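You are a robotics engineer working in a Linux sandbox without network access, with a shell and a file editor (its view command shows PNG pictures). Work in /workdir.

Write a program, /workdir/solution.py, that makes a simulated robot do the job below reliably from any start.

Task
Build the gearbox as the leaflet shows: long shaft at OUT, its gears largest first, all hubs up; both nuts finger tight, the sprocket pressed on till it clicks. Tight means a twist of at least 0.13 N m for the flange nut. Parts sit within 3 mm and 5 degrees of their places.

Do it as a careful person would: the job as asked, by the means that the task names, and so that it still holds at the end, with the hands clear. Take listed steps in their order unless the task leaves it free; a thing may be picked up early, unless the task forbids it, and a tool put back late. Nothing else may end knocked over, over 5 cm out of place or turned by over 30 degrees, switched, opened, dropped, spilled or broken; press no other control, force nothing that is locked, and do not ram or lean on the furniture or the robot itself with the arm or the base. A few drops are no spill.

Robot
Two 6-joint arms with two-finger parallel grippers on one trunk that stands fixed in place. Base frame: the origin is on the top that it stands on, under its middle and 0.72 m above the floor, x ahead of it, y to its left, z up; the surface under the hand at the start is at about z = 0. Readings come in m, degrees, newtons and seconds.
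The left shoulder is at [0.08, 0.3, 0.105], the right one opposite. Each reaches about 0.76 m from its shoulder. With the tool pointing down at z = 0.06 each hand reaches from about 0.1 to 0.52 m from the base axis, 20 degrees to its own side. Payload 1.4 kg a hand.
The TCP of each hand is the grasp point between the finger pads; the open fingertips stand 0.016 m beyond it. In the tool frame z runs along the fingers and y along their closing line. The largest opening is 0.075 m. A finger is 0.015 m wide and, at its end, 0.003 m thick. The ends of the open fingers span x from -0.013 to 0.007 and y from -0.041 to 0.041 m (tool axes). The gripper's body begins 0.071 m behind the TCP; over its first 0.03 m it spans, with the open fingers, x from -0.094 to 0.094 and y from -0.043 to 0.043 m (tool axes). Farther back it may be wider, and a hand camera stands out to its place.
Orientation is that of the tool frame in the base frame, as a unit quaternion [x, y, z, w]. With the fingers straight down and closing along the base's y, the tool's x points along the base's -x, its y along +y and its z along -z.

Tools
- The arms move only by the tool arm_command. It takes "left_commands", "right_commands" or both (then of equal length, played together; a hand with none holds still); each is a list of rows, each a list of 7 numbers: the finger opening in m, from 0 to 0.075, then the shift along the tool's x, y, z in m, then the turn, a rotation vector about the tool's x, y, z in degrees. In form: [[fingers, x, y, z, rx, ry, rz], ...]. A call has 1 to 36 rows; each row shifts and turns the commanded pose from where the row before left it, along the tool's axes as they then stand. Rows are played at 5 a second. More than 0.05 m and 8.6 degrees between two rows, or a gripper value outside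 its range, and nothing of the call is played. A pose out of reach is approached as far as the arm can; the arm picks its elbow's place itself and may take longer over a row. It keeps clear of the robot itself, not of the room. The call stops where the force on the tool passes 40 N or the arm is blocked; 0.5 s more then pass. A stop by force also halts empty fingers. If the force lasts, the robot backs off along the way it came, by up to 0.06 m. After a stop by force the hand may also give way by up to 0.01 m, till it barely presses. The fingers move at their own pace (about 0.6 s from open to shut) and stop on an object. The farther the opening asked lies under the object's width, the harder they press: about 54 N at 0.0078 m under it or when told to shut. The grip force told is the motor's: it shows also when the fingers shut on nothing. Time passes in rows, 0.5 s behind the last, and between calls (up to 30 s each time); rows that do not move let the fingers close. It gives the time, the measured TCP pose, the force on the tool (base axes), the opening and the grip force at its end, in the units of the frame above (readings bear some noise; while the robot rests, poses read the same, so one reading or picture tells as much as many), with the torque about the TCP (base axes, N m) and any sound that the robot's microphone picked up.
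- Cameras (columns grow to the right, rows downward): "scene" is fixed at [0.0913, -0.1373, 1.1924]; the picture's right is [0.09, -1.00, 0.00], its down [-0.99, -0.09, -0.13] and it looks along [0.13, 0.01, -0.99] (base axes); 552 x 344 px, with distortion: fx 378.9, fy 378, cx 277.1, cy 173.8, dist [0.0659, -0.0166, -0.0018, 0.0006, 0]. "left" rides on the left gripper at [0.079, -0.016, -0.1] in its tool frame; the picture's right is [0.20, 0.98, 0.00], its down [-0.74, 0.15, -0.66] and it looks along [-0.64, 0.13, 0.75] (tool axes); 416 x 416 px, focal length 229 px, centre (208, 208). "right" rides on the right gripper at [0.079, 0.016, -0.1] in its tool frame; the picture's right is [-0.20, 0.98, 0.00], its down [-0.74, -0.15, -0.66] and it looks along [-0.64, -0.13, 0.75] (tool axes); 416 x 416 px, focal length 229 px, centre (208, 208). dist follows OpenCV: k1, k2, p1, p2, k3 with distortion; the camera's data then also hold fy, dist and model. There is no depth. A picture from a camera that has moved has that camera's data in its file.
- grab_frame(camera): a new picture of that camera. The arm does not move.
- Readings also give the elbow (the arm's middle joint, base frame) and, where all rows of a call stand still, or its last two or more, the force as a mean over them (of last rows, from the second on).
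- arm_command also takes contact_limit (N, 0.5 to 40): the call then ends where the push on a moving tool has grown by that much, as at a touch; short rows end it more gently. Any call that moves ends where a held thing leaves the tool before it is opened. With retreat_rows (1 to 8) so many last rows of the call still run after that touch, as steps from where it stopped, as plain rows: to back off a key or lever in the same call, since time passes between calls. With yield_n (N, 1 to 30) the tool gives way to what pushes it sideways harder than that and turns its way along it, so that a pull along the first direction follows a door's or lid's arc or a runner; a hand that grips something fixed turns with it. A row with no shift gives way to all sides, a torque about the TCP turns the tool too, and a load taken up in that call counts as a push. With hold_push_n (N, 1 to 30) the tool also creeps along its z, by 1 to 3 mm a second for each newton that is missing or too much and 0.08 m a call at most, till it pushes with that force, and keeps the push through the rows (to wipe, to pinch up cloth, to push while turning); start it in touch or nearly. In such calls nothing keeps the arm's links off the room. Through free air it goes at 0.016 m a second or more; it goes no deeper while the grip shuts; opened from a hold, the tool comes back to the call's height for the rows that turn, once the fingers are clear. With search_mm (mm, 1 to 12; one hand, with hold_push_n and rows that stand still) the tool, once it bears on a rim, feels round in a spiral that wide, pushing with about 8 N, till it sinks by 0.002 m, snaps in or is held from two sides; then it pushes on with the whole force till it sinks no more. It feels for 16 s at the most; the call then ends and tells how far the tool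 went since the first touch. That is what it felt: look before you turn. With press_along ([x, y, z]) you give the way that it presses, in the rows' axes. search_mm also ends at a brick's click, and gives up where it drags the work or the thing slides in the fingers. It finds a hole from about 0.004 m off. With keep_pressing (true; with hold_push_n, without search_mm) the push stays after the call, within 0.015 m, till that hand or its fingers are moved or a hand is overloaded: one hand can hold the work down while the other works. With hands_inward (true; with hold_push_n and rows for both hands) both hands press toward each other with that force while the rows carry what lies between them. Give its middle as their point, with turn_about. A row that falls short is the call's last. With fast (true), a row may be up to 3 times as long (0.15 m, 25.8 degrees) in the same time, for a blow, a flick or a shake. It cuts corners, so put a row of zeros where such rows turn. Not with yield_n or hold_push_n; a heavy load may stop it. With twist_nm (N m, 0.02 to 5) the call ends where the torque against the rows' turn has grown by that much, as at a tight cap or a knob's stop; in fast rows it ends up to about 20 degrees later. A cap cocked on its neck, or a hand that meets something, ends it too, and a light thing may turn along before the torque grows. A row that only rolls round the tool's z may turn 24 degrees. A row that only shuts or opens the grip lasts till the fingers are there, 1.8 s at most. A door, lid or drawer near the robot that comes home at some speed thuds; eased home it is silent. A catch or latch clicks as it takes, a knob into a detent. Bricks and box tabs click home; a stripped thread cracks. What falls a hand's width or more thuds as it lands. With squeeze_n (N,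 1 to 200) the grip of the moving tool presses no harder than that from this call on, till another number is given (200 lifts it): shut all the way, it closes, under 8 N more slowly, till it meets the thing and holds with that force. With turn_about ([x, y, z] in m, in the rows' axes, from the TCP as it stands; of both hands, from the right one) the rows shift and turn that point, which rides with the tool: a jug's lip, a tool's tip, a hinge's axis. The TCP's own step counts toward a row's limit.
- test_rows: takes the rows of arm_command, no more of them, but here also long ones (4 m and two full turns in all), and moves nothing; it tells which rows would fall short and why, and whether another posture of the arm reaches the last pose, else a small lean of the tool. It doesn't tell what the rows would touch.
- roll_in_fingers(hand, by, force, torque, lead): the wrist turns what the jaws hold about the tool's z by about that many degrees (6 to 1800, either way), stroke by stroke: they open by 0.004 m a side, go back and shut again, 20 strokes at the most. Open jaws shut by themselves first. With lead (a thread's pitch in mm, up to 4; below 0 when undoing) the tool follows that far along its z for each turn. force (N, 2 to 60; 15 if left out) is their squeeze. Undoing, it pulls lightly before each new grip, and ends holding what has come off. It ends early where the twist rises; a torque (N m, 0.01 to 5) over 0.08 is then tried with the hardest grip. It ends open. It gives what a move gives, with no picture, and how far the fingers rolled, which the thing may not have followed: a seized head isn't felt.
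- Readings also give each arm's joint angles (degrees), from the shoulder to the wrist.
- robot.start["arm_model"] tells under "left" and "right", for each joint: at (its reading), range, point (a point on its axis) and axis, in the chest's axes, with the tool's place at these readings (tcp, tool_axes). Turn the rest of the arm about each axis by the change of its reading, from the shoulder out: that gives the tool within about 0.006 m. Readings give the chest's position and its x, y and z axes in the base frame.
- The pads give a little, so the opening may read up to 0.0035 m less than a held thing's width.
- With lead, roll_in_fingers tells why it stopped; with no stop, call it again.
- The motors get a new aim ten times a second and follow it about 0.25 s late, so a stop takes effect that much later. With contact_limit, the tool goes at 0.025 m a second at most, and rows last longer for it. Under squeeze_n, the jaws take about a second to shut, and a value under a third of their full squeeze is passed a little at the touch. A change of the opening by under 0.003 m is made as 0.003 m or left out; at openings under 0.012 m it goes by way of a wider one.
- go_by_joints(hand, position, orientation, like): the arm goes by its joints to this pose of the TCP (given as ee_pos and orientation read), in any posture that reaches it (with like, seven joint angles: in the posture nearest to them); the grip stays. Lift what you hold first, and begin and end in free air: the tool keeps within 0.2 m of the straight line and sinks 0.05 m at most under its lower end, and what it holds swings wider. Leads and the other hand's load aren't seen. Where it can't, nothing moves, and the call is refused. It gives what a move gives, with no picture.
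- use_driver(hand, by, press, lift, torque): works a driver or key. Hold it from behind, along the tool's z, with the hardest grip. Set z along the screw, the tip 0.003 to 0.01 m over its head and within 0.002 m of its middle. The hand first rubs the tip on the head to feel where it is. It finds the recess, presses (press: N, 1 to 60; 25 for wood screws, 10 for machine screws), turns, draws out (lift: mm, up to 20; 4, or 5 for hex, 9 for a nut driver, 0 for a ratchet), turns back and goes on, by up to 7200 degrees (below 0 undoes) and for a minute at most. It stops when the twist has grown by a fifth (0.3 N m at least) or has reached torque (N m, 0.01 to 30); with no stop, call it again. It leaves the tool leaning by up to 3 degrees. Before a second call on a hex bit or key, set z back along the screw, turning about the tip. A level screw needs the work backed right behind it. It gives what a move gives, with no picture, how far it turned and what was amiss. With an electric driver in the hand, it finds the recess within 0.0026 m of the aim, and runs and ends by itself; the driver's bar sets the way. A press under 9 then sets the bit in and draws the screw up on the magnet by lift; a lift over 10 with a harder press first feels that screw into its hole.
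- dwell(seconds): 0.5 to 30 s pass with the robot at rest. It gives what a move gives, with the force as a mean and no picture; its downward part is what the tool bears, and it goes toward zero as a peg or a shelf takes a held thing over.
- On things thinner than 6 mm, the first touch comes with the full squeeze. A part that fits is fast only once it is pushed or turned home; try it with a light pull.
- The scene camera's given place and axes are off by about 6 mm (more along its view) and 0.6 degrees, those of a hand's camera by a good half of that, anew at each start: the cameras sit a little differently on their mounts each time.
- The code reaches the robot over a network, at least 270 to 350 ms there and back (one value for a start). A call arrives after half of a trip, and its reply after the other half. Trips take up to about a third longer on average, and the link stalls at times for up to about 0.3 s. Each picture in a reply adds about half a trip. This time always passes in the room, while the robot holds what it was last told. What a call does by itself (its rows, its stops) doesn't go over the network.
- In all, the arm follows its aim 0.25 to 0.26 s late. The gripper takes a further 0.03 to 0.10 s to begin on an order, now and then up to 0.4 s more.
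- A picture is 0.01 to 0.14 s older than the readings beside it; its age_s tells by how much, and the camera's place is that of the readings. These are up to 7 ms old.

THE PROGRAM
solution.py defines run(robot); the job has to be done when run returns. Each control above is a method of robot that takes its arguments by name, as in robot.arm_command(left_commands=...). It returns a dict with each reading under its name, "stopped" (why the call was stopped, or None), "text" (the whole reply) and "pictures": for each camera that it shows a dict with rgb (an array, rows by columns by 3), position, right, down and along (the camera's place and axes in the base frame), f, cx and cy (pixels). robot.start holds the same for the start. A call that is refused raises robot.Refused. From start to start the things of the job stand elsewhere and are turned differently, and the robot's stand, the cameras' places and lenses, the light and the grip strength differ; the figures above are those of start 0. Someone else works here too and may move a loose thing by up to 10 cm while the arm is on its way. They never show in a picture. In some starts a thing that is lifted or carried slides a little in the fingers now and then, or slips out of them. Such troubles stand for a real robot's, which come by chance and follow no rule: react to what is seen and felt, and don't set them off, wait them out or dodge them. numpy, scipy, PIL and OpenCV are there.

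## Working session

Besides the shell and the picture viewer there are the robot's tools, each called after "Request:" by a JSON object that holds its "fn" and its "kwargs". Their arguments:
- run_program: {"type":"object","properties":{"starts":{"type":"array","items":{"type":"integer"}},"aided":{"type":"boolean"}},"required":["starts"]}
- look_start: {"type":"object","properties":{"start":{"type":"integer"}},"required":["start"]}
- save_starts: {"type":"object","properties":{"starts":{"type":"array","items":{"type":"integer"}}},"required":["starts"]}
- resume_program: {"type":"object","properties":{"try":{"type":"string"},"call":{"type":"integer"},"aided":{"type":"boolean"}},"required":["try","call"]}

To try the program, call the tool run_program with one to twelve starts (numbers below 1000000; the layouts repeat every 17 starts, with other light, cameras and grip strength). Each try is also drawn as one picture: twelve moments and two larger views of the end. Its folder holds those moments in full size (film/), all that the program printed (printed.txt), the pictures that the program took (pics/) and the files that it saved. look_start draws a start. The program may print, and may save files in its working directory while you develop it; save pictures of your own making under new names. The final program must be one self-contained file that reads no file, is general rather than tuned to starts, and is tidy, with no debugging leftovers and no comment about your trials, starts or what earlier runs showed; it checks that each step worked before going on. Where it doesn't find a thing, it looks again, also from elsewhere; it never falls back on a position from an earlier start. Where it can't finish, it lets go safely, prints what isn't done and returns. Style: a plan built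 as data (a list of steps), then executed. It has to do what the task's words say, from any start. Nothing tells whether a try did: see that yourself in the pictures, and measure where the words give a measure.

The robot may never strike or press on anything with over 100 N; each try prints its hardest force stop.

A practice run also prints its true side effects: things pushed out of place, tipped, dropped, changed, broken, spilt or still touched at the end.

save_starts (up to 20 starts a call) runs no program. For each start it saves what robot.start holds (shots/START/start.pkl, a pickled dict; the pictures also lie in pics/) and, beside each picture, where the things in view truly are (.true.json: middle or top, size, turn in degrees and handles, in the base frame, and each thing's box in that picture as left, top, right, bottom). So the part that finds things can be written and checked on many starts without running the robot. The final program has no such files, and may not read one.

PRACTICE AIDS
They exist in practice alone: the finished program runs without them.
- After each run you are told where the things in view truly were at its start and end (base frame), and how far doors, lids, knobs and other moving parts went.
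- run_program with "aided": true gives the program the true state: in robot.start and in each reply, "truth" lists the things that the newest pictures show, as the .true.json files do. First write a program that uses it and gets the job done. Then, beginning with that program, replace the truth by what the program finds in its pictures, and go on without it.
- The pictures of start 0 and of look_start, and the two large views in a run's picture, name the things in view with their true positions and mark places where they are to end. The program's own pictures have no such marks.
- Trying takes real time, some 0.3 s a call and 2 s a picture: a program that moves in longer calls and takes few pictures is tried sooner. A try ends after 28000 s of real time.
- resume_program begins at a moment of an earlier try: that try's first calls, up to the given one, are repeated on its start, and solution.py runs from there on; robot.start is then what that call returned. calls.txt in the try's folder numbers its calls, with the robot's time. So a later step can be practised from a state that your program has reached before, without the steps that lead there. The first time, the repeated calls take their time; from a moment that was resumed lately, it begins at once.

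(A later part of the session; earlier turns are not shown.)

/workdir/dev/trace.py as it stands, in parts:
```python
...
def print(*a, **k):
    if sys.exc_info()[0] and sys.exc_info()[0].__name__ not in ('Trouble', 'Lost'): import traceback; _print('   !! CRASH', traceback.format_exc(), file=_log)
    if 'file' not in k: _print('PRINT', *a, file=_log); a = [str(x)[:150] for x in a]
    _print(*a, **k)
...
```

Request:
{"fn": "run_program", "kwargs": {"starts": [145,146,147,148,149,150,151,152,153,154,155,156], "aided": false}}

```text
start 145: the program ran to its end; ended at 1652 s after 705 calls; force stops 0; side effects: none; picture: runs/044_start145/film.png
truly, at the start (base frame, m): ball bearing middle [0.823, 0.235, 0.006], turned -177.0 degrees; short input shaft middle [0.635, 0.197, 0.059], turned -135.0 degrees; ball bearing middle [0.69, 0.345, 0.006], turned -44.0 degrees; long output shaft middle [0.595, 0.157, 0.07], turned -135.0 degrees; small red-hubbed gear middle [0.375, 0.416, 0.01], turned 178.0 degrees; large red-hubbed gear middle [0.105, 0.148, 0.01], turned 61.0 degrees; small yellow-hubbed gear middle [0.464, 0.335, 0.01], turned -87.0 degrees; large yellow-hubbed gear middle [0.211, 0.175, 0.01], turned -48.0 degrees; large blue-hubbed gear middle [0.467, 0.485, 0.01], turned 86.0 degrees; small blue-hubbed gear middle [0.265, -0.14, 0.01], turned 86.0 degrees; large green-hubbed gear middle [0.517, 0.248, 0.01], turned 164.0 degrees; small green-hubbed gear middle [0.317, -0.049, 0.01], turned 35.0 degrees; bearing bridge middle [0.278, 0.296, 0.006], turned -82.0 degrees; flange nut middle [0.16, -0.018, 0.006], turned -134.0 degrees; flange nut middle [0.237, -0.071, 0.006], turned -26.0 degrees; drive sprocket middle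 [0.194, -0.229, 0.008], turned 167.0 degrees
truly, at the end (base frame, m): ball bearing middle [0.411, 0.134, 0.022], turned 90.0 degrees; short input shaft middle [0.41, 0.134, 0.067], turned -112.0 degrees; long output shaft middle [0.375, 0.099, 0.078], turned -177.0 degrees; small red-hubbed gear middle [0.41, 0.134, 0.041], turned 162.0 degrees; large red-hubbed gear middle [0.375, 0.099, 0.041], turned 72.0 degrees; small yellow-hubbed gear middle [0.41, 0.134, 0.06], turned -88.0 degrees; large yellow-hubbed gear middle [0.375, 0.099, 0.06], turned -68.0 degrees; large blue-hubbed gear middle [0.41, 0.134, 0.079], turned 140.0 degrees; small blue-hubbed gear middle [0.375, 0.099, 0.079], turned 169.0 degrees; large green-hubbed gear middle [0.41, 0.134, 0.098], turned 143.0 degrees; small green-hubbed gear middle [0.375, 0.099, 0.098], turned 97.0 degrees; bearing bridge middle [0.392, 0.117, 0.115], turned 45.0 degrees; flange nut middle [0.455, 0.179, 0.127], turned -57.0 degrees; flange nut middle [0.33, 0.054, 0.127], turned -28.0 degrees; drive sprocket middle [0.375, 0.099, 0.131], turned -75.0 degrees; leaflet middle [0.503, -0.148, 0.133], turned -132.0 degrees
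bearing on the OUT side: the bearing is not where it was
large blue gear on the IN side: the left arm was stopped: stopped in row 7 (left hand): the held thing left the tool; the commanded pose is now the measured one
The gearbox is built.

start 146: the program ran to its end; ended at 2398 s after 924 calls; force stops 0; side effects: none; picture: runs/044_start146/film.png
truly, at the start (base frame, m): ball bearing middle [0.477, 0.512, 0.006], turned 39.0 degrees; short input shaft middle [0.51, 0.388, 0.059], turned -90.0 degrees; ball bearing middle [0.61, 0.55, 0.006], turned 48.0 degrees; long output shaft middle [0.51, 0.332, 0.07], turned -90.0 degrees; small red-hubbed gear middle [0.28, 0.323, 0.01], turned 163.0 degrees; large red-hubbed gear middle [0.208, -0.198, 0.01], turned 122.0 degrees; small yellow-hubbed gear middle [0.404, 0.483, 0.01], turned -40.0 degrees; large yellow-hubbed gear middle [0.286, 0.018, 0.01], turned -90.0 degrees; large blue-hubbed gear middle [0.245, 0.47, 0.01], turned -34.0 degrees; small blue-hubbed gear middle [0.485, -0.17, 0.01], turned 5.0 degrees; large green-hubbed gear middle [0.356, 0.32, 0.01], turned -4.0 degrees; small green-hubbed gear middle [0.444, -0.082, 0.01], turned 63.0 degrees; bearing bridge middle [0.198, 0.175, 0.006], turned 19.0 degrees; flange nut middle [0.539, 0.008, 0.006], turned -67.0 degrees; flange nut middle [0.217, 0.022, 0.006], turned -118.0 degrees; drive sprocket middle [0.483, -0.279, 0.008], turned -52.0 degrees
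truly, at the end (base frame, m): short input shaft middle [0.395, 0.185, 0.067], turned -40.0 degrees; ball bearing middle [0.395, 0.185, 0.022], turned -21.0 degrees; long output shaft middle [0.395, 0.135, 0.078], turned -104.0 degrees; small red-hubbed gear middle [0.395, 0.185, 0.041], turned 152.0 degrees; large red-hubbed gear middle [0.396, 0.135, 0.041], turned -157.0 degrees; small yellow-hubbed gear middle [0.396, 0.185, 0.06], turned -80.0 degrees; large yellow-hubbed gear middle [0.395, 0.135, 0.06], turned -46.0 degrees; large blue-hubbed gear middle [0.395, 0.186, 0.079], turned -48.0 degrees; small blue-hubbed gear middle [0.395, 0.135, 0.079], turned 85.0 degrees; large green-hubbed gear middle [0.395, 0.186, 0.098], turned -34.0 degrees; small green-hubbed gear middle [0.396, 0.135, 0.098], turned 84.0 degrees; bearing bridge middle [0.395, 0.16, 0.115], turned -90.0 degrees; flange nut middle [0.395, 0.072, 0.127], turned 101.0 degrees; flange nut middle [0.395, 0.248, 0.127], turned -49.0 degrees; drive sprocket middle [0.395, 0.135, 0.131], turned 49.0 degrees; clogged filter element middle [0.365, -0.805, 0.038], turned -90.0 degrees
large blue gear on the IN side: the left arm was stopped: stopped in row 8 (left hand): the held thing left the tool; the commanded pose is now the measured one
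nut on the OUT side: the fingers did not close on the nut as they should
nut on the OUT side: the nut is not where it was
nut on the OUT side: the fingers did not close on the nut as they should
nut on the OUT side: the nut is not where it was
nut on the OUT side: the left arm was stopped: stopped in row 7 (left hand): the held thing left the tool; the commanded pose is now the measured one
nut on the OUT side: the nut is not where it was
sprocket on the OUT side: the left arm was stopped: stopped in row 6 (left hand): the held thing left the tool; the commanded pose is now the measured one
The gearbox is built.

start 147: the program ran to its end; ended at 1394 s after 620 calls; force stops 0; side effects: none; picture: runs/044_start147/film.png
truly, at the start (base frame, m): ball bearing middle [0.231, 0.408, 0.006], turned 125.0 degrees; short input shaft middle [0.46, 0.338, 0.059], turned -90.0 degrees; ball bearing middle [0.463, 0.205, 0.006], turned 80.0 degrees; long output shaft middle [0.46, 0.282, 0.07], turned -90.0 degrees; small red-hubbed gear middle [0.153, 0.162, 0.01], turned -125.0 degrees; small yellow-hubbed gear middle [0.338, 0.422, 0.01], turned -88.0 degrees; large yellow-hubbed gear middle [0.129, -0.024, 0.01], turned -29.0 degrees; large blue-hubbed gear middle [0.183, 0.327, 0.01], turned 94.0 degrees; small blue-hubbed gear middle [0.399, -0.247, 0.01], turned 23.0 degrees; large green-hubbed gear middle [0.378, 0.289, 0.01], turned -161.0 degrees; small green-hubbed gear middle [0.258, -0.077, 0.01], turned 180.0 degrees; bearing bridge middle [0.407, -0.084, 0.006], turned -90.0 degrees; flange nut middle [0.459, 0.114, 0.006], turned -135.0 degrees; flange nut middle [0.403, -0.312, 0.006], turned -16.0 degrees; drive sprocket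 middle [0.588, -0.154, 0.008], turned 101.0 degrees; leaflet middle [0.609, 0.104, 0.133], turned -89.0 degrees
truly, at the end (base frame, m): short input shaft middle [0.345, 0.135, 0.067], turned -170.0 degrees; ball bearing middle [0.345, 0.135, 0.022], turned 119.0 degrees; long output shaft middle [0.345, 0.085, 0.078], turned -118.0 degrees; small red-hubbed gear middle [0.345, 0.135, 0.041], turned -62.0 degrees; large red-hubbed gear middle [0.346, 0.085, 0.041], turned 55.0 degrees; small yellow-hubbed gear middle [0.345, 0.135, 0.06], turned -80.0 degrees; large yellow-hubbed gear middle [0.346, 0.085, 0.06], turned 46.0 degrees; large blue-hubbed gear middle [0.345, 0.135, 0.079], turned 34.0 degrees; small blue-hubbed gear middle [0.346, 0.085, 0.079], turned 103.0 degrees; large green-hubbed gear middle [0.345, 0.135, 0.098], turned 176.0 degrees; small green-hubbed gear middle [0.345, 0.085, 0.098], turned -150.0 degrees; bearing bridge middle [0.345, 0.11, 0.115], turned -90.0 degrees; flange nut middle [0.345, 0.198, 0.127], turned -64.0 degrees; flange nut middle [0.345, 0.022, 0.127], turned 33.0 degrees; drive sprocket middle [0.345, 0.085, 0.131], turned 109.0 degrees; clogged filter element middle [0.315, -0.855, 0.038], turned -90.0 degrees
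bearing on the IN side: the left arm was stopped: stopped in row 5 (left hand): the held thing left the tool; the commanded pose is now the measured one
small blue gear on the OUT side: the small blue gear is not where it was
The gearbox is built.

start 148: the program ran to its end; ended at 1377 s after 588 calls; force stops 0; side effects: none; picture: runs/044_start148/film.png
truly, at the start (base frame, m): ball bearing middle [0.455, 0.189, 0.006], turned -96.0 degrees; short input shaft middle [0.46, 0.338, 0.059], turned -90.0 degrees; ball bearing middle [0.372, 0.433, 0.006], turned 46.0 degrees; long output shaft middle [0.46, 0.282, 0.07], turned -90.0 degrees; small red-hubbed gear middle [0.192, 0.33, 0.01], turned 171.0 degrees; large red-hubbed gear middle [0.184, -0.213, 0.01], turned 51.0 degrees; large yellow-hubbed gear middle [0.099, 0.042, 0.01], turned 78.0 degrees; large blue-hubbed gear middle [0.193, 0.427, 0.01], turned -172.0 degrees; small blue-hubbed gear middle [0.329, -0.213, 0.01], turned -20.0 degrees; large green-hubbed gear middle [0.344, 0.333, 0.01], turned 100.0 degrees; small green-hubbed gear middle [0.395, -0.108, 0.01], turned -66.0 degrees; bearing bridge middle [0.116, 0.15, 0.006], turned 14.0 degrees; flange nut middle [0.252, 0.159, 0.006], turned -13.0 degrees; flange nut middle [0.247, 0.001, 0.006], turned -20.0 degrees; drive sprocket middle [0.461, -0.224, 0.008], turned -90.0 degrees; leaflet middle [0.635, 0.13, 0.133], turned -93.0 degrees
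truly, at the end (base frame, m): ball bearing middle [0.345, 0.135, 0.022], turned -89.0 degrees; short input shaft middle [0.345, 0.135, 0.067], turned -164.0 degrees; long output shaft middle [0.345, 0.085, 0.078], turned -120.0 degrees; small red-hubbed gear middle [0.345, 0.135, 0.041], turned 101.0 degrees; large red-hubbed gear middle [0.345, 0.085, 0.041], turned 133.0 degrees; large yellow-hubbed gear middle [0.345, 0.085, 0.06], turned 158.0 degrees; large blue-hubbed gear middle [0.345, 0.135, 0.079], turned 118.0 degrees; small blue-hubbed gear middle [0.345, 0.085, 0.079], turned 55.0 degrees; large green-hubbed gear middle [0.345, 0.135, 0.098], turned 62.0 degrees; small green-hubbed gear middle [0.345, 0.084, 0.098], turned -57.0 degrees; bearing bridge middle [0.345, 0.11, 0.115], turned -90.0 degrees; flange nut middle [0.345, 0.198, 0.127], turned -62.0 degrees; flange nut middle [0.345, 0.022, 0.127], turned -28.0 degrees; drive sprocket middle [0.345, 0.085, 0.131], turned -22.0 degrees; clogged filter element middle [0.315, -0.855, 0.038], turned -90.0 degrees; clean filter element middle [0.23, -0.955, 0.038], turned -90.0 degrees
large green gear on the IN side: the large green gear is not where it was
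The gearbox is built.

start 149: the program ran to its end; ended at 1479 s after 654 calls; force stops 0; side effects: none; picture: runs/044_start149/film.png
truly, at the start (base frame, m): ball bearing middle [0.34, 0.162, 0.006], turned -58.0 degrees; short input shaft middle [0.298, 0.069, 0.059], turned -45.0 degrees; ball bearing middle [0.111, 0.141, 0.006], turned -146.0 degrees; long output shaft middle [0.338, 0.03, 0.07], turned -45.0 degrees; small red-hubbed gear middle [0.178, -0.178, 0.01], turned 73.0 degrees; large red-hubbed gear middle [0.477, -0.555, 0.01], turned 172.0 degrees; small yellow-hubbed gear middle [0.142, 0.032, 0.01], turned 110.0 degrees; large yellow-hubbed gear middle [0.417, -0.458, 0.01], turned 87.0 degrees; large blue-hubbed gear middle [0.109, -0.076, 0.01], turned -76.0 degrees; small blue-hubbed gear middle [0.645, -0.394, 0.01], turned -56.0 degrees; large green-hubbed gear middle [0.274, -0.022, 0.01], turned -39.0 degrees; small green-hubbed gear middle [0.556, -0.35, 0.01], turned -29.0 degrees; bearing bridge middle [0.323, -0.283, 0.006], turned 137.0 degrees; flange nut middle [0.62, -0.187, 0.006], turned 151.0 degrees; drive sprocket middle [0.536, -0.208, 0.008], turned -71.0 degrees; leaflet middle [0.599, 0.028, 0.133], turned -46.0 degrees
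truly, at the end (base frame, m): ball bearing middle [0.361, -0.156, 0.022], turned -156.0 degrees; short input shaft middle [0.361, -0.156, 0.067], turned -131.0 degrees; long output shaft middle [0.396, -0.191, 0.078], turned -74.0 degrees; small red-hubbed gear middle [0.361, -0.156, 0.041], turned 145.0 degrees; large red-hubbed gear middle [0.396, -0.191, 0.041], turned -98.0 degrees; small yellow-hubbed gear middle [0.361, -0.156, 0.06], turned 119.0 degrees; large yellow-hubbed gear middle [0.396, -0.191, 0.06], turned 166.0 degrees; large blue-hubbed gear middle [0.361, -0.156, 0.079], turned -76.0 degrees; small blue-hubbed gear middle [0.396, -0.191, 0.079], turned -22.0 degrees; large green-hubbed gear middle [0.361, -0.156, 0.098], turned -77.0 degrees; bearing bridge middle [0.378, -0.173, 0.115], turned 135.0 degrees; flange nut middle [0.316, -0.111, 0.127], turned 116.0 degrees; flange nut middle [0.441, -0.235, 0.127], turned 145.0 degrees; drive sprocket middle [0.396, -0.191, 0.131], turned -23.0 degrees; leaflet middle [0.599, 0.028, 0.133], turned -46.0 degrees
small red gear on the IN side: the right arm was stopped: stopped in row 5 (right hand): the held thing left the tool; the commanded pose is now the measured one
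large red gear on the OUT side: the right arm was stopped: stopped in row 10 (right hand): the held thing left the tool; the commanded pose is now the measured one
large red gear on the OUT side: the right arm was stopped: stopped in row 4 (right hand): the held thing left the tool; the commanded pose is now the measured one
The gearbox is built.

start 150: the program ran to its end; ended at 1362 s after 610 calls; force stops 0; side effects: none; picture: runs/044_start150/film.png
truly, at the start (base frame, m): ball bearing middle [0.498, 0.456, 0.006], turned 122.0 degrees; short input shaft middle [0.564, 0.197, 0.059], turned -135.0 degrees; ball bearing middle [0.647, 0.392, 0.006], turned -17.0 degrees; long output shaft middle [0.525, 0.157, 0.07], turned -135.0 degrees; small red-hubbed gear middle [0.361, 0.279, 0.01], turned 77.0 degrees; large red-hubbed gear middle [-0.087, 0.081, 0.01], turned -71.0 degrees; small yellow-hubbed gear middle [0.532, 0.37, 0.01], turned 152.0 degrees; large yellow-hubbed gear middle [0.1, 0.126, 0.01], turned -53.0 degrees; large blue-hubbed gear middle [0.421, 0.362, 0.01], turned 38.0 degrees; small blue-hubbed gear middle [0.163, -0.141, 0.01], turned 148.0 degrees; large green-hubbed gear middle [0.458, 0.249, 0.01], turned 97.0 degrees; small green-hubbed gear middle [0.162, 0.002, 0.01], turned -56.0 degrees; bearing bridge middle [0.229, 0.352, 0.006], turned -16.0 degrees; flange nut middle [0.117, 0.044, 0.006], turned -80.0 degrees; flange nut middle [0.208, 0.143, 0.006], turned -159.0 degrees; drive sprocket middle [0.327, -0.053, 0.008], turned -83.0 degrees
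truly, at the end (base frame, m): short input shaft middle [0.34, 0.134, 0.067], turned -123.0 degrees; ball bearing middle [0.34, 0.134, 0.022], turned -43.0 degrees; long output shaft middle [0.304, 0.099, 0.078], turned -141.0 degrees; small red-hubbed gear middle [0.34, 0.134, 0.041], turned 72.0 degrees; large red-hubbed gear middle [0.304, 0.099, 0.041], turned -5.0 degrees; small yellow-hubbed gear middle [0.34, 0.134, 0.06], turned 136.0 degrees; large yellow-hubbed gear middle [0.304, 0.099, 0.06], turned -54.0 degrees; large blue-hubbed gear middle [0.34, 0.135, 0.079], turned 13.0 degrees; small blue-hubbed gear middle [0.304, 0.099, 0.079], turned 154.0 degrees; large green-hubbed gear middle [0.34, 0.135, 0.098], turned 84.0 degrees; small green-hubbed gear middle [0.305, 0.099, 0.098], turned 27.0 degrees; bearing bridge middle [0.322, 0.116, 0.115], turned 45.0 degrees; flange nut middle [0.26, 0.054, 0.127], turned -94.0 degrees; flange nut middle [0.384, 0.179, 0.127], turned -123.0 degrees; drive sprocket middle [0.304, 0.099, 0.131], turned -94.0 degrees; leaflet middle [0.517, -0.102, 0.133], turned -136.0 degrees
large red gear on the OUT side: no free way for the left arm
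The gearbox is built.

start 151: the program ran to its end; ended at 1723 s after 668 calls; force stops 0; side effects: none; picture: runs/044_start151/film.png
truly, at the start (base frame, m): ball bearing middle [0.488, 0.204, 0.006], turned -127.0 degrees; short input shaft middle [0.46, 0.338, 0.059], turned -90.0 degrees; ball bearing middle [0.344, 0.561, 0.006], turned 28.0 degrees; long output shaft middle [0.46, 0.282, 0.07], turned -90.0 degrees; small red-hubbed gear middle [0.269, 0.253, 0.01], turned -87.0 degrees; large red-hubbed gear middle [0.157, -0.23, 0.01], turned 169.0 degrees; small yellow-hubbed gear middle [0.452, 0.482, 0.01], turned 114.0 degrees; large yellow-hubbed gear middle [0.186, -0.096, 0.01], turned 122.0 degrees; large blue-hubbed gear middle [0.198, 0.452, 0.01], turned 113.0 degrees; small blue-hubbed gear middle [0.311, -0.053, 0.01], turned 136.0 degrees; large green-hubbed gear middle [0.351, 0.35, 0.01], turned -123.0 degrees; small green-hubbed gear middle [0.492, -0.001, 0.01], turned 51.0 degrees; bearing bridge middle [0.156, 0.115, 0.006], turned 50.0 degrees; flange nut middle [0.415, -0.233, 0.006], turned 79.0 degrees; flange nut middle [0.46, 0.084, 0.006], turned 66.0 degrees; drive sprocket middle [0.392, -0.304, 0.008], turned -14.0 degrees
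truly, at the end (base frame, m): ball bearing middle [0.345, 0.135, 0.022], turned -43.0 degrees; short input shaft middle [0.345, 0.135, 0.067], turned -166.0 degrees; long output shaft middle [0.345, 0.085, 0.078], turned -117.0 degrees; large red-hubbed gear middle [0.346, 0.085, 0.041], turned -18.0 degrees; large yellow-hubbed gear middle [0.346, 0.085, 0.06], turned -158.0 degrees; large blue-hubbed gear middle [0.345, 0.135, 0.079], turned 102.0 degrees; small blue-hubbed gear middle [0.345, 0.085, 0.079], turned 157.0 degrees; large green-hubbed gear middle [0.345, 0.135, 0.098], turned -161.0 degrees; small green-hubbed gear middle [0.345, 0.085, 0.098], turned 76.0 degrees; bearing bridge middle [0.345, 0.11, 0.115], turned 90.0 degrees; flange nut middle [0.345, 0.022, 0.127], turned -155.0 degrees; flange nut middle [0.345, 0.198, 0.127], turned 117.0 degrees; drive sprocket middle [0.345, 0.085, 0.131], turned 66.0 degrees; clogged filter element middle [0.315, -0.855, 0.038], turned -90.0 degrees; clean filter element middle [0.23, -0.955, 0.038], turned -90.0 degrees
nut on the IN side: the nut is not where it was
The gearbox is built.

start 152: the program ran to its end; ended at 1489 s after 640 calls; force stops 0; side effects: none; picture: runs/044_start152/film.png
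truly, at the start (base frame, m): ball bearing middle [0.411, 0.228, 0.006], turned -13.0 degrees; short input shaft middle [0.51, -0.012, 0.059], turned -90.0 degrees; ball bearing middle [0.578, 0.009, 0.006], turned 139.0 degrees; long output shaft middle [0.51, -0.068, 0.07], turned -90.0 degrees; small red-hubbed gear middle [0.421, 0.033, 0.01], turned -73.0 degrees; large red-hubbed gear middle [0.235, -0.623, 0.01], turned 137.0 degrees; small yellow-hubbed gear middle [0.341, 0.09, 0.01], turned -66.0 degrees; large yellow-hubbed gear middle [0.253, -0.421, 0.01], turned -121.0 degrees; large blue-hubbed gear middle [0.227, 0.034, 0.01], turned -59.0 degrees; small blue-hubbed gear middle [0.472, -0.602, 0.01], turned 58.0 degrees; large green-hubbed gear middle [0.425, -0.054, 0.01], turned 32.0 degrees; small green-hubbed gear middle [0.352, -0.429, 0.01], turned -15.0 degrees; bearing bridge middle [0.19, -0.162, 0.006], turned 165.0 degrees; flange nut middle [0.45, -0.402, 0.006], turned 35.0 degrees; flange nut middle [0.301, -0.506, 0.006], turned -103.0 degrees; drive sprocket middle [0.527, -0.247, 0.008], turned 63.0 degrees
truly, at the end (base frame, m): ball bearing middle [0.395, -0.215, 0.022], turned 172.0 degrees; short input shaft middle [0.395, -0.215, 0.067], turned -77.0 degrees; long output shaft middle [0.395, -0.265, 0.078], turned -100.0 degrees; large red-hubbed gear middle [0.395, -0.265, 0.041], turned -158.0 degrees; large yellow-hubbed gear middle [0.395, -0.265, 0.06], turned -85.0 degrees; large blue-hubbed gear middle [0.395, -0.215, 0.079], turned -76.0 degrees; small blue-hubbed gear middle [0.395, -0.265, 0.079], turned 124.0 degrees; large green-hubbed gear middle [0.395, -0.214, 0.098], turned 17.0 degrees; bearing bridge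 middle [0.395, -0.239, 0.115], turned 90.0 degrees; flange nut middle [0.395, -0.328, 0.127], turned 11.0 degrees; flange nut middle [0.395, -0.152, 0.127], turned -76.0 degrees; drive sprocket middle [0.395, -0.265, 0.131], turned 112.0 degrees; label feeder middle [0.346, 0.69, 0.038], turned -90.0 degrees
The gearbox is built.

start 153: the program ran to its end; ended at 1439 s after 655 calls; force stops 0; side effects: none; picture: runs/044_start153/film.png
truly, at the start (base frame, m): ball bearing middle [0.138, -0.089, 0.006], turned 146.0 degrees; short input shaft middle [0.51, -0.012, 0.059], turned -90.0 degrees; ball bearing middle [0.554, 0.088, 0.006], turned -179.0 degrees; long output shaft middle [0.51, -0.068, 0.07], turned -90.0 degrees; small red-hubbed gear middle [0.29, -0.09, 0.01], turned 106.0 degrees; large red-hubbed gear middle [0.261, -0.633, 0.01], turned -132.0 degrees; small yellow-hubbed gear middle [0.412, 0.07, 0.01], turned -113.0 degrees; large yellow-hubbed gear middle [0.263, -0.487, 0.01], turned -93.0 degrees; large blue-hubbed gear middle [0.262, 0.068, 0.01], turned -47.0 degrees; small blue-hubbed gear middle [0.391, -0.546, 0.01], turned 4.0 degrees; large green-hubbed gear middle [0.368, -0.06, 0.01], turned 171.0 degrees; small green-hubbed gear middle [0.247, -0.325, 0.01], turned -58.0 degrees; bearing bridge middle [0.203, -0.227, 0.006], turned -177.0 degrees; flange nut middle [0.435, -0.643, 0.006], turned -104.0 degrees; flange nut middle [0.507, -0.222, 0.006], turned 146.0 degrees; drive sprocket middle [0.524, -0.556, 0.008], turned -89.0 degrees
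truly, at the end (base frame, m): ball bearing middle [0.395, -0.265, 0.022], turned 109.0 degrees; short input shaft middle [0.395, -0.215, 0.067], turned -75.0 degrees; ball bearing middle [0.395, -0.215, 0.022], turned 45.0 degrees; long output shaft middle [0.396, -0.265, 0.078], turned -93.0 degrees; small red-hubbed gear middle [0.396, -0.215, 0.041], turned 101.0 degrees; large red-hubbed gear middle [0.396, -0.265, 0.041], turned -62.0 degrees; small yellow-hubbed gear middle [0.395, -0.215, 0.06], turned -165.0 degrees; large yellow-hubbed gear middle [0.396, -0.265, 0.06], turned -48.0 degrees; large blue-hubbed gear middle [0.395, -0.215, 0.079], turned -77.0 degrees; small blue-hubbed gear middle [0.396, -0.265, 0.079], turned 63.0 degrees; large green-hubbed gear middle [0.395, -0.215, 0.098], turned 152.0 degrees; small green-hubbed gear middle [0.396, -0.265, 0.098], turned -14.0 degrees; bearing bridge middle [0.396, -0.24, 0.115], turned -90.0 degrees; flange nut middle [0.395, -0.328, 0.127], turned -47.0 degrees; flange nut middle [0.395, -0.152, 0.127], turned -138.0 degrees; drive sprocket middle [0.396, -0.265, 0.131], turned -54.0 degrees
bearing on the IN side: the bearing is not where it was
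The gearbox is built.

start 154: the program ran to its end; ended at 1473 s after 642 calls; force stops 0; side effects: none; picture: runs/044_start154/film.png
truly, at the start (base frame, m): ball bearing middle [0.493, 0.189, 0.006], turned -162.0 degrees; short input shaft middle [0.51, -0.012, 0.059], turned -90.0 degrees; ball bearing middle [0.519, -0.181, 0.006], turned 48.0 degrees; long output shaft middle [0.51, -0.068, 0.07], turned -90.0 degrees; small red-hubbed gear middle [0.175, -0.01, 0.01], turned 73.0 degrees; large red-hubbed gear middle [0.341, -0.628, 0.01], turned -23.0 degrees; small yellow-hubbed gear middle [0.393, 0.052, 0.01], turned -96.0 degrees; large yellow-hubbed gear middle [0.257, -0.534, 0.01], turned 89.0 degrees; large blue-hubbed gear middle [0.309, 0.111, 0.01], turned 17.0 degrees; small blue-hubbed gear middle [0.357, -0.54, 0.01], turned 82.0 degrees; large green-hubbed gear middle [0.311, -0.088, 0.01], turned -148.0 degrees; small green-hubbed gear middle [0.424, -0.461, 0.01], turned -119.0 degrees; bearing bridge middle [0.279, -0.306, 0.006], turned 102.0 degrees; flange nut middle [0.482, -0.261, 0.006], turned 174.0 degrees; flange nut middle [0.407, -0.38, 0.006], turned -158.0 degrees; drive sprocket middle [0.492, -0.382, 0.008], turned -9.0 degrees
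truly, at the end (base frame, m): ball bearing middle [0.395, -0.215, 0.022], turned 59.0 degrees; short input shaft middle [0.395, -0.215, 0.067], turned -73.0 degrees; long output shaft middle [0.396, -0.265, 0.078], turned -95.0 degrees; small red-hubbed gear middle [0.395, -0.215, 0.041], turned 49.0 degrees; large red-hubbed gear middle [0.396, -0.265, 0.041], turned 36.0 degrees; small yellow-hubbed gear middle [0.395, -0.215, 0.06], turned -137.0 degrees; large yellow-hubbed gear middle [0.396, -0.265, 0.06], turned 143.0 degrees; large blue-hubbed gear middle [0.395, -0.215, 0.079], turned -42.0 degrees; small blue-hubbed gear middle [0.396, -0.265, 0.079], turned 144.0 degrees; large green-hubbed gear middle [0.395, -0.215, 0.098], turned -176.0 degrees; bearing bridge middle [0.396, -0.24, 0.115], turned -90.0 degrees; flange nut middle [0.395, -0.328, 0.127], turned 73.0 degrees; flange nut middle [0.395, -0.152, 0.127], turned -21.0 degrees; drive sprocket middle [0.396, -0.265, 0.131], turned -15.0 degrees; label feeder middle [0.346, 0.69, 0.038], turned -90.0 degrees
The gearbox is built.

start 155: the program ran to its end; ended at 3670 s after 1149 calls; force stops 1, the hardest at 47 N; side effects: none; picture: runs/044_start155/film.png
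truly, at the start (base frame, m): ball bearing middle [0.653, 0.41, 0.006], turned 166.0 degrees; short input shaft middle [0.51, 0.388, 0.059], turned -90.0 degrees; ball bearing middle [0.393, 0.5, 0.006], turned -102.0 degrees; long output shaft middle [0.51, 0.332, 0.07], turned -90.0 degrees; small red-hubbed gear middle [0.302, 0.339, 0.01], turned 25.0 degrees; large red-hubbed gear middle [0.23, -0.228, 0.01], turned -56.0 degrees; small yellow-hubbed gear middle [0.295, 0.419, 0.01], turned -38.0 degrees; large yellow-hubbed gear middle [0.255, 0.039, 0.01], turned 88.0 degrees; large blue-hubbed gear middle [0.15, 0.364, 0.01], turned 85.0 degrees; small blue-hubbed gear middle [0.341, -0.287, 0.01], turned 119.0 degrees; large green-hubbed gear middle [0.401, 0.366, 0.01], turned 5.0 degrees; small green-hubbed gear middle [0.481, 0.002, 0.01], turned 148.0 degrees; bearing bridge middle [0.182, 0.148, 0.006], turned 164.0 degrees; flange nut middle [0.494, -0.127, 0.006], turned -40.0 degrees; flange nut middle [0.536, 0.272, 0.006], turned -172.0 degrees; drive sprocket middle [0.378, -0.154, 0.008], turned -127.0 degrees
truly, at the end (base frame, m): short input shaft middle [0.395, 0.185, 0.067], turned 124.0 degrees; long output shaft middle [0.395, 0.135, 0.078], turned -98.0 degrees; small red-hubbed gear middle [0.395, 0.185, 0.041], turned 1.0 degrees; large red-hubbed gear middle [0.395, 0.135, 0.041], turned 21.0 degrees; small yellow-hubbed gear middle [0.395, 0.185, 0.06], turned -31.0 degrees; large yellow-hubbed gear middle [0.395, 0.135, 0.06], turned 148.0 degrees; large blue-hubbed gear middle [0.395, 0.185, 0.079], turned 3.0 degrees; small blue-hubbed gear middle [0.395, 0.135, 0.079], turned -171.0 degrees; large green-hubbed gear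 middle [0.395, 0.185, 0.098], turned -34.0 degrees; small green-hubbed gear middle [0.395, 0.135, 0.098], turned 131.0 degrees; bearing bridge middle [0.395, 0.16, 0.115], turned 90.0 degrees; flange nut middle [0.395, 0.072, 0.127], turned -78.0 degrees; flange nut middle [0.395, 0.248, 0.127], turned -171.0 degrees; drive sprocket middle [0.395, 0.135, 0.131], turned -94.0 degrees; clogged filter element middle [0.365, -0.805, 0.038], turned -90.0 degrees; clean filter element middle [0.28, -0.905, 0.038], turned -90.0 degrees
nut on the OUT side: the nut is not on its stud
nut on the OUT side: the nut is not where it was
nut on the OUT side: the fingers did not close on the nut as they should
nut on the OUT side: the fingers did not close on the nut as they should
nut on the OUT side: the nut is not where it was
nut on the OUT side: the left arm was stopped: stopped in row 4 (left hand): the force on the tool passed its limit at 47 N (the readings are from after the stop); the commanded pose is now the measured one
nut on the OUT side: the fingers did not close on the nut as they should
nut on the OUT side: the nut is not where it was
nut on the OUT side: the fingers did not close on the nut as they should
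nut on the OUT side: the nut is not where it was
nut on the OUT side: the fingers did not close on the nut as they should
nut on the OUT side: the nut is not where it was
nut on the OUT side: the nut is not where it was
nut on the OUT side: the nut is not where it was
The gearbox is built.

start 156: the program ran to its end; ended at 1376 s after 647 calls; force stops 0; side effects: none; picture: runs/044_start156/film.png
truly, at the start (base frame, m): ball bearing middle [0.193, 0.467, 0.006], turned -170.0 degrees; short input shaft middle [0.46, 0.338, 0.059], turned -90.0 degrees; ball bearing middle [0.466, 0.414, 0.006], turned 169.0 degrees; long output shaft middle [0.46, 0.282, 0.07], turned -90.0 degrees; small red-hubbed gear middle [0.203, 0.158, 0.01], turned -15.0 degrees; large red-hubbed gear middle [0.025, -0.108, 0.01], turned -39.0 degrees; small yellow-hubbed gear middle [0.357, 0.436, 0.01], turned -135.0 degrees; large yellow-hubbed gear middle [0.203, -0.054, 0.01], turned 179.0 degrees; large blue-hubbed gear middle [0.241, 0.377, 0.01], turned -30.0 degrees; small blue-hubbed gear middle [0.323, -0.161, 0.01], turned 129.0 degrees; large green-hubbed gear middle [0.371, 0.28, 0.01], turned -44.0 degrees; small green-hubbed gear middle [0.349, -0.058, 0.01], turned -20.0 degrees; bearing bridge middle [0.128, 0.102, 0.006], turned 95.0 degrees; flange nut middle [0.18, -0.206, 0.006], turned -113.0 degrees; flange nut middle [0.246, 0.106, 0.006], turned -172.0 degrees; leaflet middle [0.624, 0.159, 0.133], turned -87.0 degrees
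truly, at the end (base frame, m): short input shaft middle [0.345, 0.135, 0.067], turned -167.0 degrees; ball bearing middle [0.345, 0.135, 0.022], turned 113.0 degrees; long output shaft middle [0.345, 0.085, 0.078], turned -124.0 degrees; small red-hubbed gear middle [0.345, 0.135, 0.041], turned 61.0 degrees; large red-hubbed gear middle [0.345, 0.085, 0.041], turned 155.0 degrees; large yellow-hubbed gear middle [0.345, 0.085, 0.06], turned -108.0 degrees; large blue-hubbed gear middle [0.346, 0.135, 0.079], turned -30.0 degrees; small blue-hubbed gear middle [0.345, 0.085, 0.079], turned 143.0 degrees; large green-hubbed gear middle [0.345, 0.135, 0.098], turned -76.0 degrees; small green-hubbed gear middle [0.345, 0.085, 0.098], turned 8.0 degrees; bearing bridge middle [0.346, 0.11, 0.115], turned 90.0 degrees; flange nut middle [0.345, 0.022, 0.127], turned -88.0 degrees; flange nut middle [0.345, 0.198, 0.127], turned 179.0 degrees; drive sprocket middle [0.345, 0.085, 0.131], turned -34.0 degrees; clogged filter element middle [0.315, -0.855, 0.038], turned -90.0 degrees; clean filter element middle [0.23, -0.955, 0.038], turned -90.0 degrees
small red gear on the IN side: the left arm was stopped: stopped in row 5 (left hand): the held thing left the tool; the commanded pose is now the measured one
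small green gear on the OUT side: the left arm was stopped: stopped in row 4 (left hand): the held thing left the tool; the commanded pose is now the measured one
The gearbox is built.
```

View /workdir/runs/044_start155/film.png

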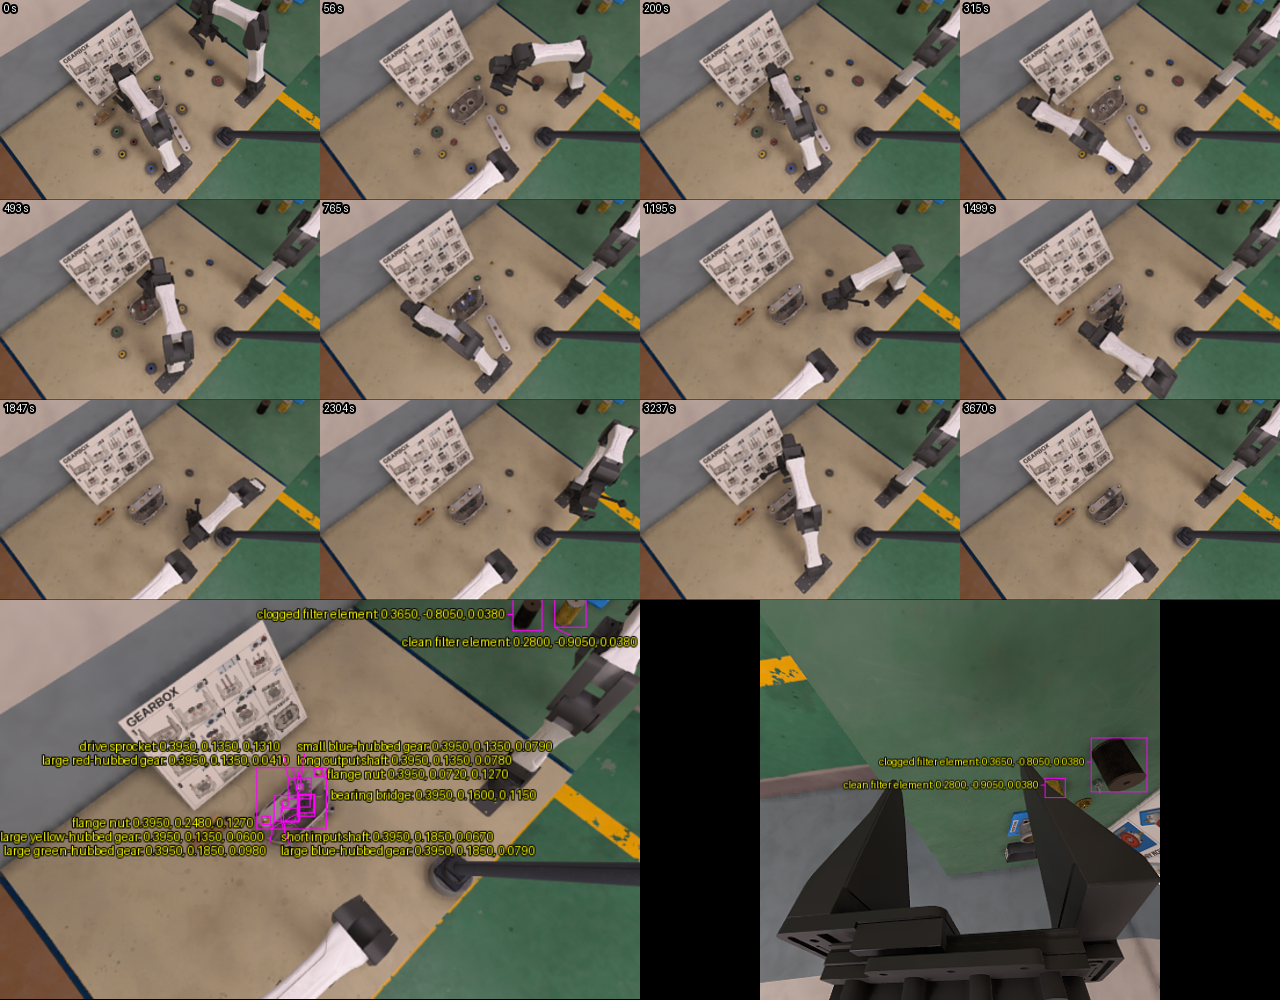

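```bash
cd /workdir; cp solution.py dev/solution_run044.py; ls runs/044_start155 | head; ls runs/044_start155/pics | wc -l; sed -n '1,3p' runs/044_start155/calls.txt | cut -c1-300; grep -n -i "torque grew\|left the tool\|passed its limit\|thud" runs/044_start155/calls.txt | cut -c1-200 | head -30
```

```text
calls.txt
film
film.png
pics
printed.txt
solution.py
584
1 3.1 s arm_command
2 6.4 s arm_command
3 7.9 s arm_command
```

```bash
cd /workdir; ls runs/044_start155/pics | head -5; python - <<'EOF'
import re
c=[l.split() for l in open('runs/044_start155/calls.txt')]
g=[(i,float(x[1]),x[3]) for i,x in ((int(x[0]),x) for x in c) if x[3]=='grab_frame']
print([(k+1,i,int(t)) for k,(i,t,_) in enumerate(g) if 1050<t<1600])
EOF
```

```text
000_left.json
000_left.png
000_right.json
000_right.png
000_scene.json
[(116, 480, 1054), (117, 493, 1097), (118, 506, 1139), (119, 510, 1149), (120, 514, 1156), (121, 519, 1173), (122, 522, 1177), (123, 529, 1189), (124, 537, 1211), (125, 540, 1215), (126, 553, 1236), (127, 557, 1241), (128, 559, 1244), (129, 562, 1251), (130, 567, 1264), (131, 575, 1281), (132, 582, 1296), (133, 584, 1304), (134, 586, 1312), (135, 588, 1346), (136, 591, 1351), (137, 597, 1370), (138, 604, 1385), (139, 606, 1396), (140, 608, 1405), (141, 610, 1415), (142, 617, 1432), (143, 619, 1440), (144, 621, 1450), (145, 623, 1483), (146, 626, 1488), (147, 635, 1507), (148, 637, 1516), (149, 639, 1525), (150, 641, 1558), (151, 643, 1561), (152, 654, 1580), (153, 656, 1587), (154, 658, 1599)]
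```

```bash
cd /workdir; cat > dev/mont.py <<'EOF'
"""mont.py RUN_startN first last [x0 y0 x1 y1 scale] : montage of the program's pictures"""
import sys,glob,cv2,numpy as np,os
run=sys.argv[1]; a,b=int(sys.argv[2]),int(sys.argv[3]); box=list(map(int,sys.argv[4:8])) or [0,0,416,416]; sc=float(sys.argv[8]) if len(sys.argv)>8 else .75
fs=sorted(f for f in glob.glob(f'/workdir/runs/{run}/pics/*.png') if a<=int(os.path.basename(f).split('_')[0])<=b)
T=[]
for f in fs:
    im=cv2.resize(cv2.imread(f)[box[1]:box[3],box[0]:box[2]],None,fx=sc,fy=sc,interpolation=cv2.INTER_CUBIC); cv2.putText(im,os.path.basename(f)[:-4],(3,14),0,.45,(0,255,255),1); T.append(im)
n=max(1,1300//T[0].shape[1]); T+=[0*T[0]]*(-len(T)%n)
cv2.imwrite('/workdir/v/m.png',np.vstack([np.hstack(T[i:i+n]) for i in range(0,len(T),n)]))
EOF
ls runs/044_start155/pics | sed -n '240,262p' | grep png | tr '\n' ' '; python dev/mont.py 044_start155 124 135 90 110 330 350 1.33
```

```text
277_left.png 281_left.png 287_left.png 291_left.png 299_left.png 301_left.png 304_left.png 313_left.png 321_left.png 324_left.png 329_left.png 333_left.png 
```

View /workdir/v/m.png

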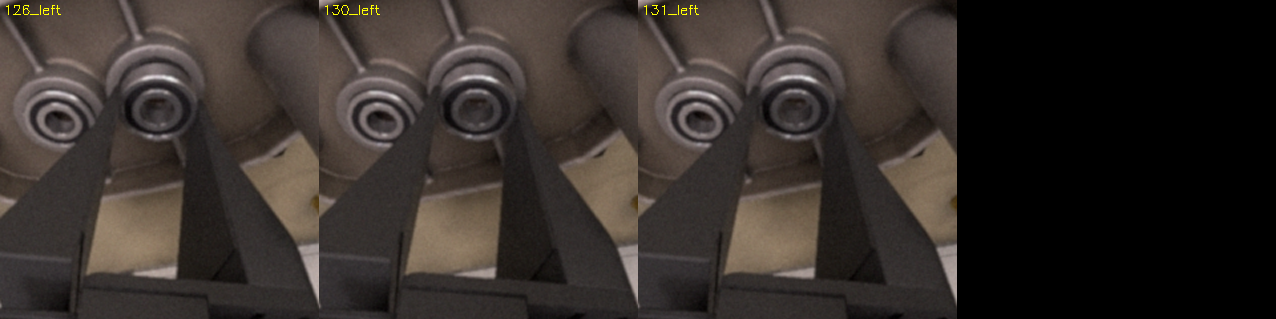

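```bash
cd /workdir; python dev/mont.py 044_start155 536 592 90 110 330 350 1.33
```

```text
(no output)
```

View /workdir/v/m.png

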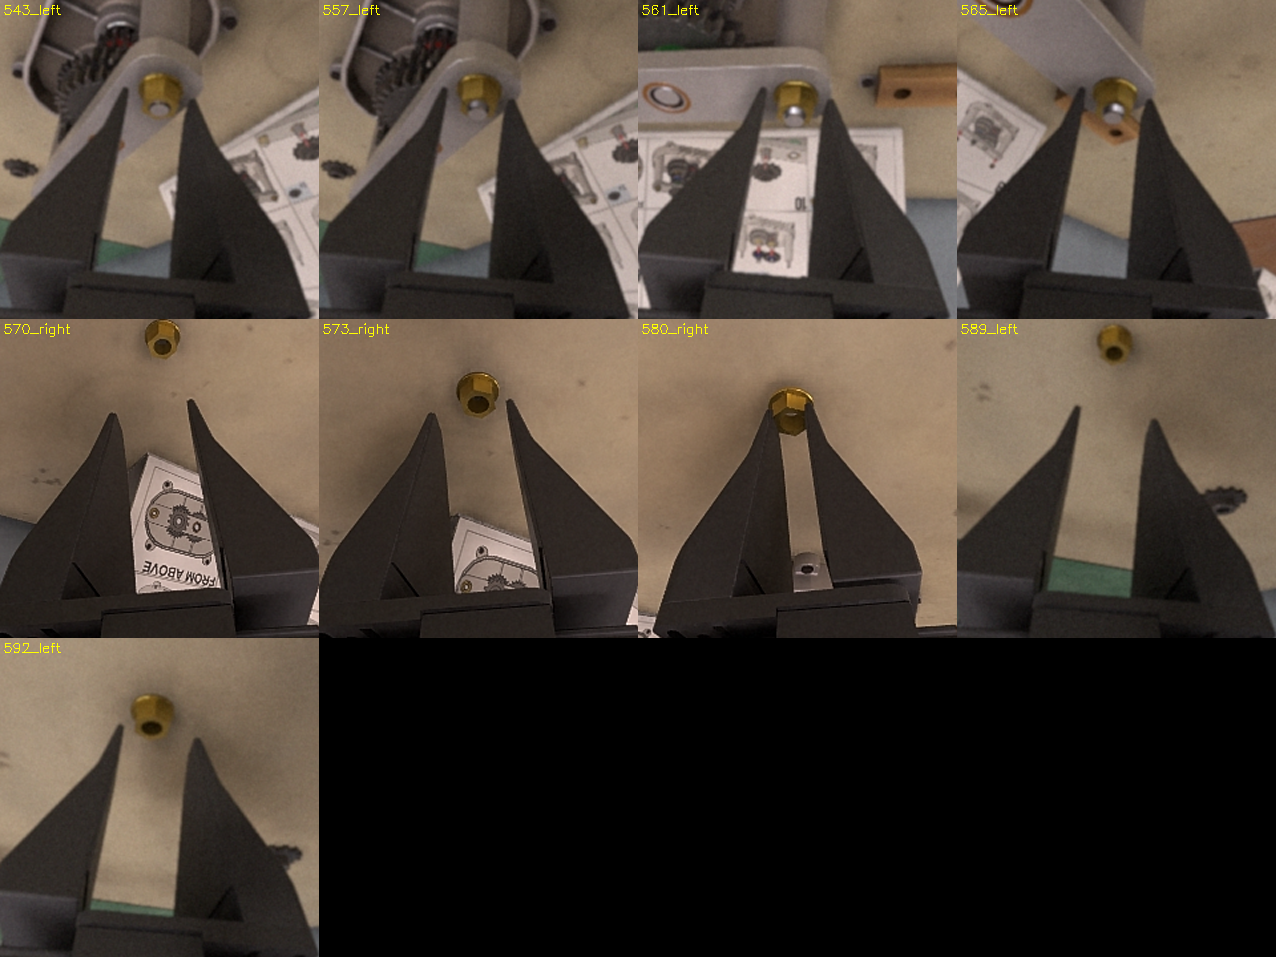

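```bash
cd /workdir; python dev/mont.py 044_start155 597 665 90 110 330 350 1.08
```

```text
(no output)
```

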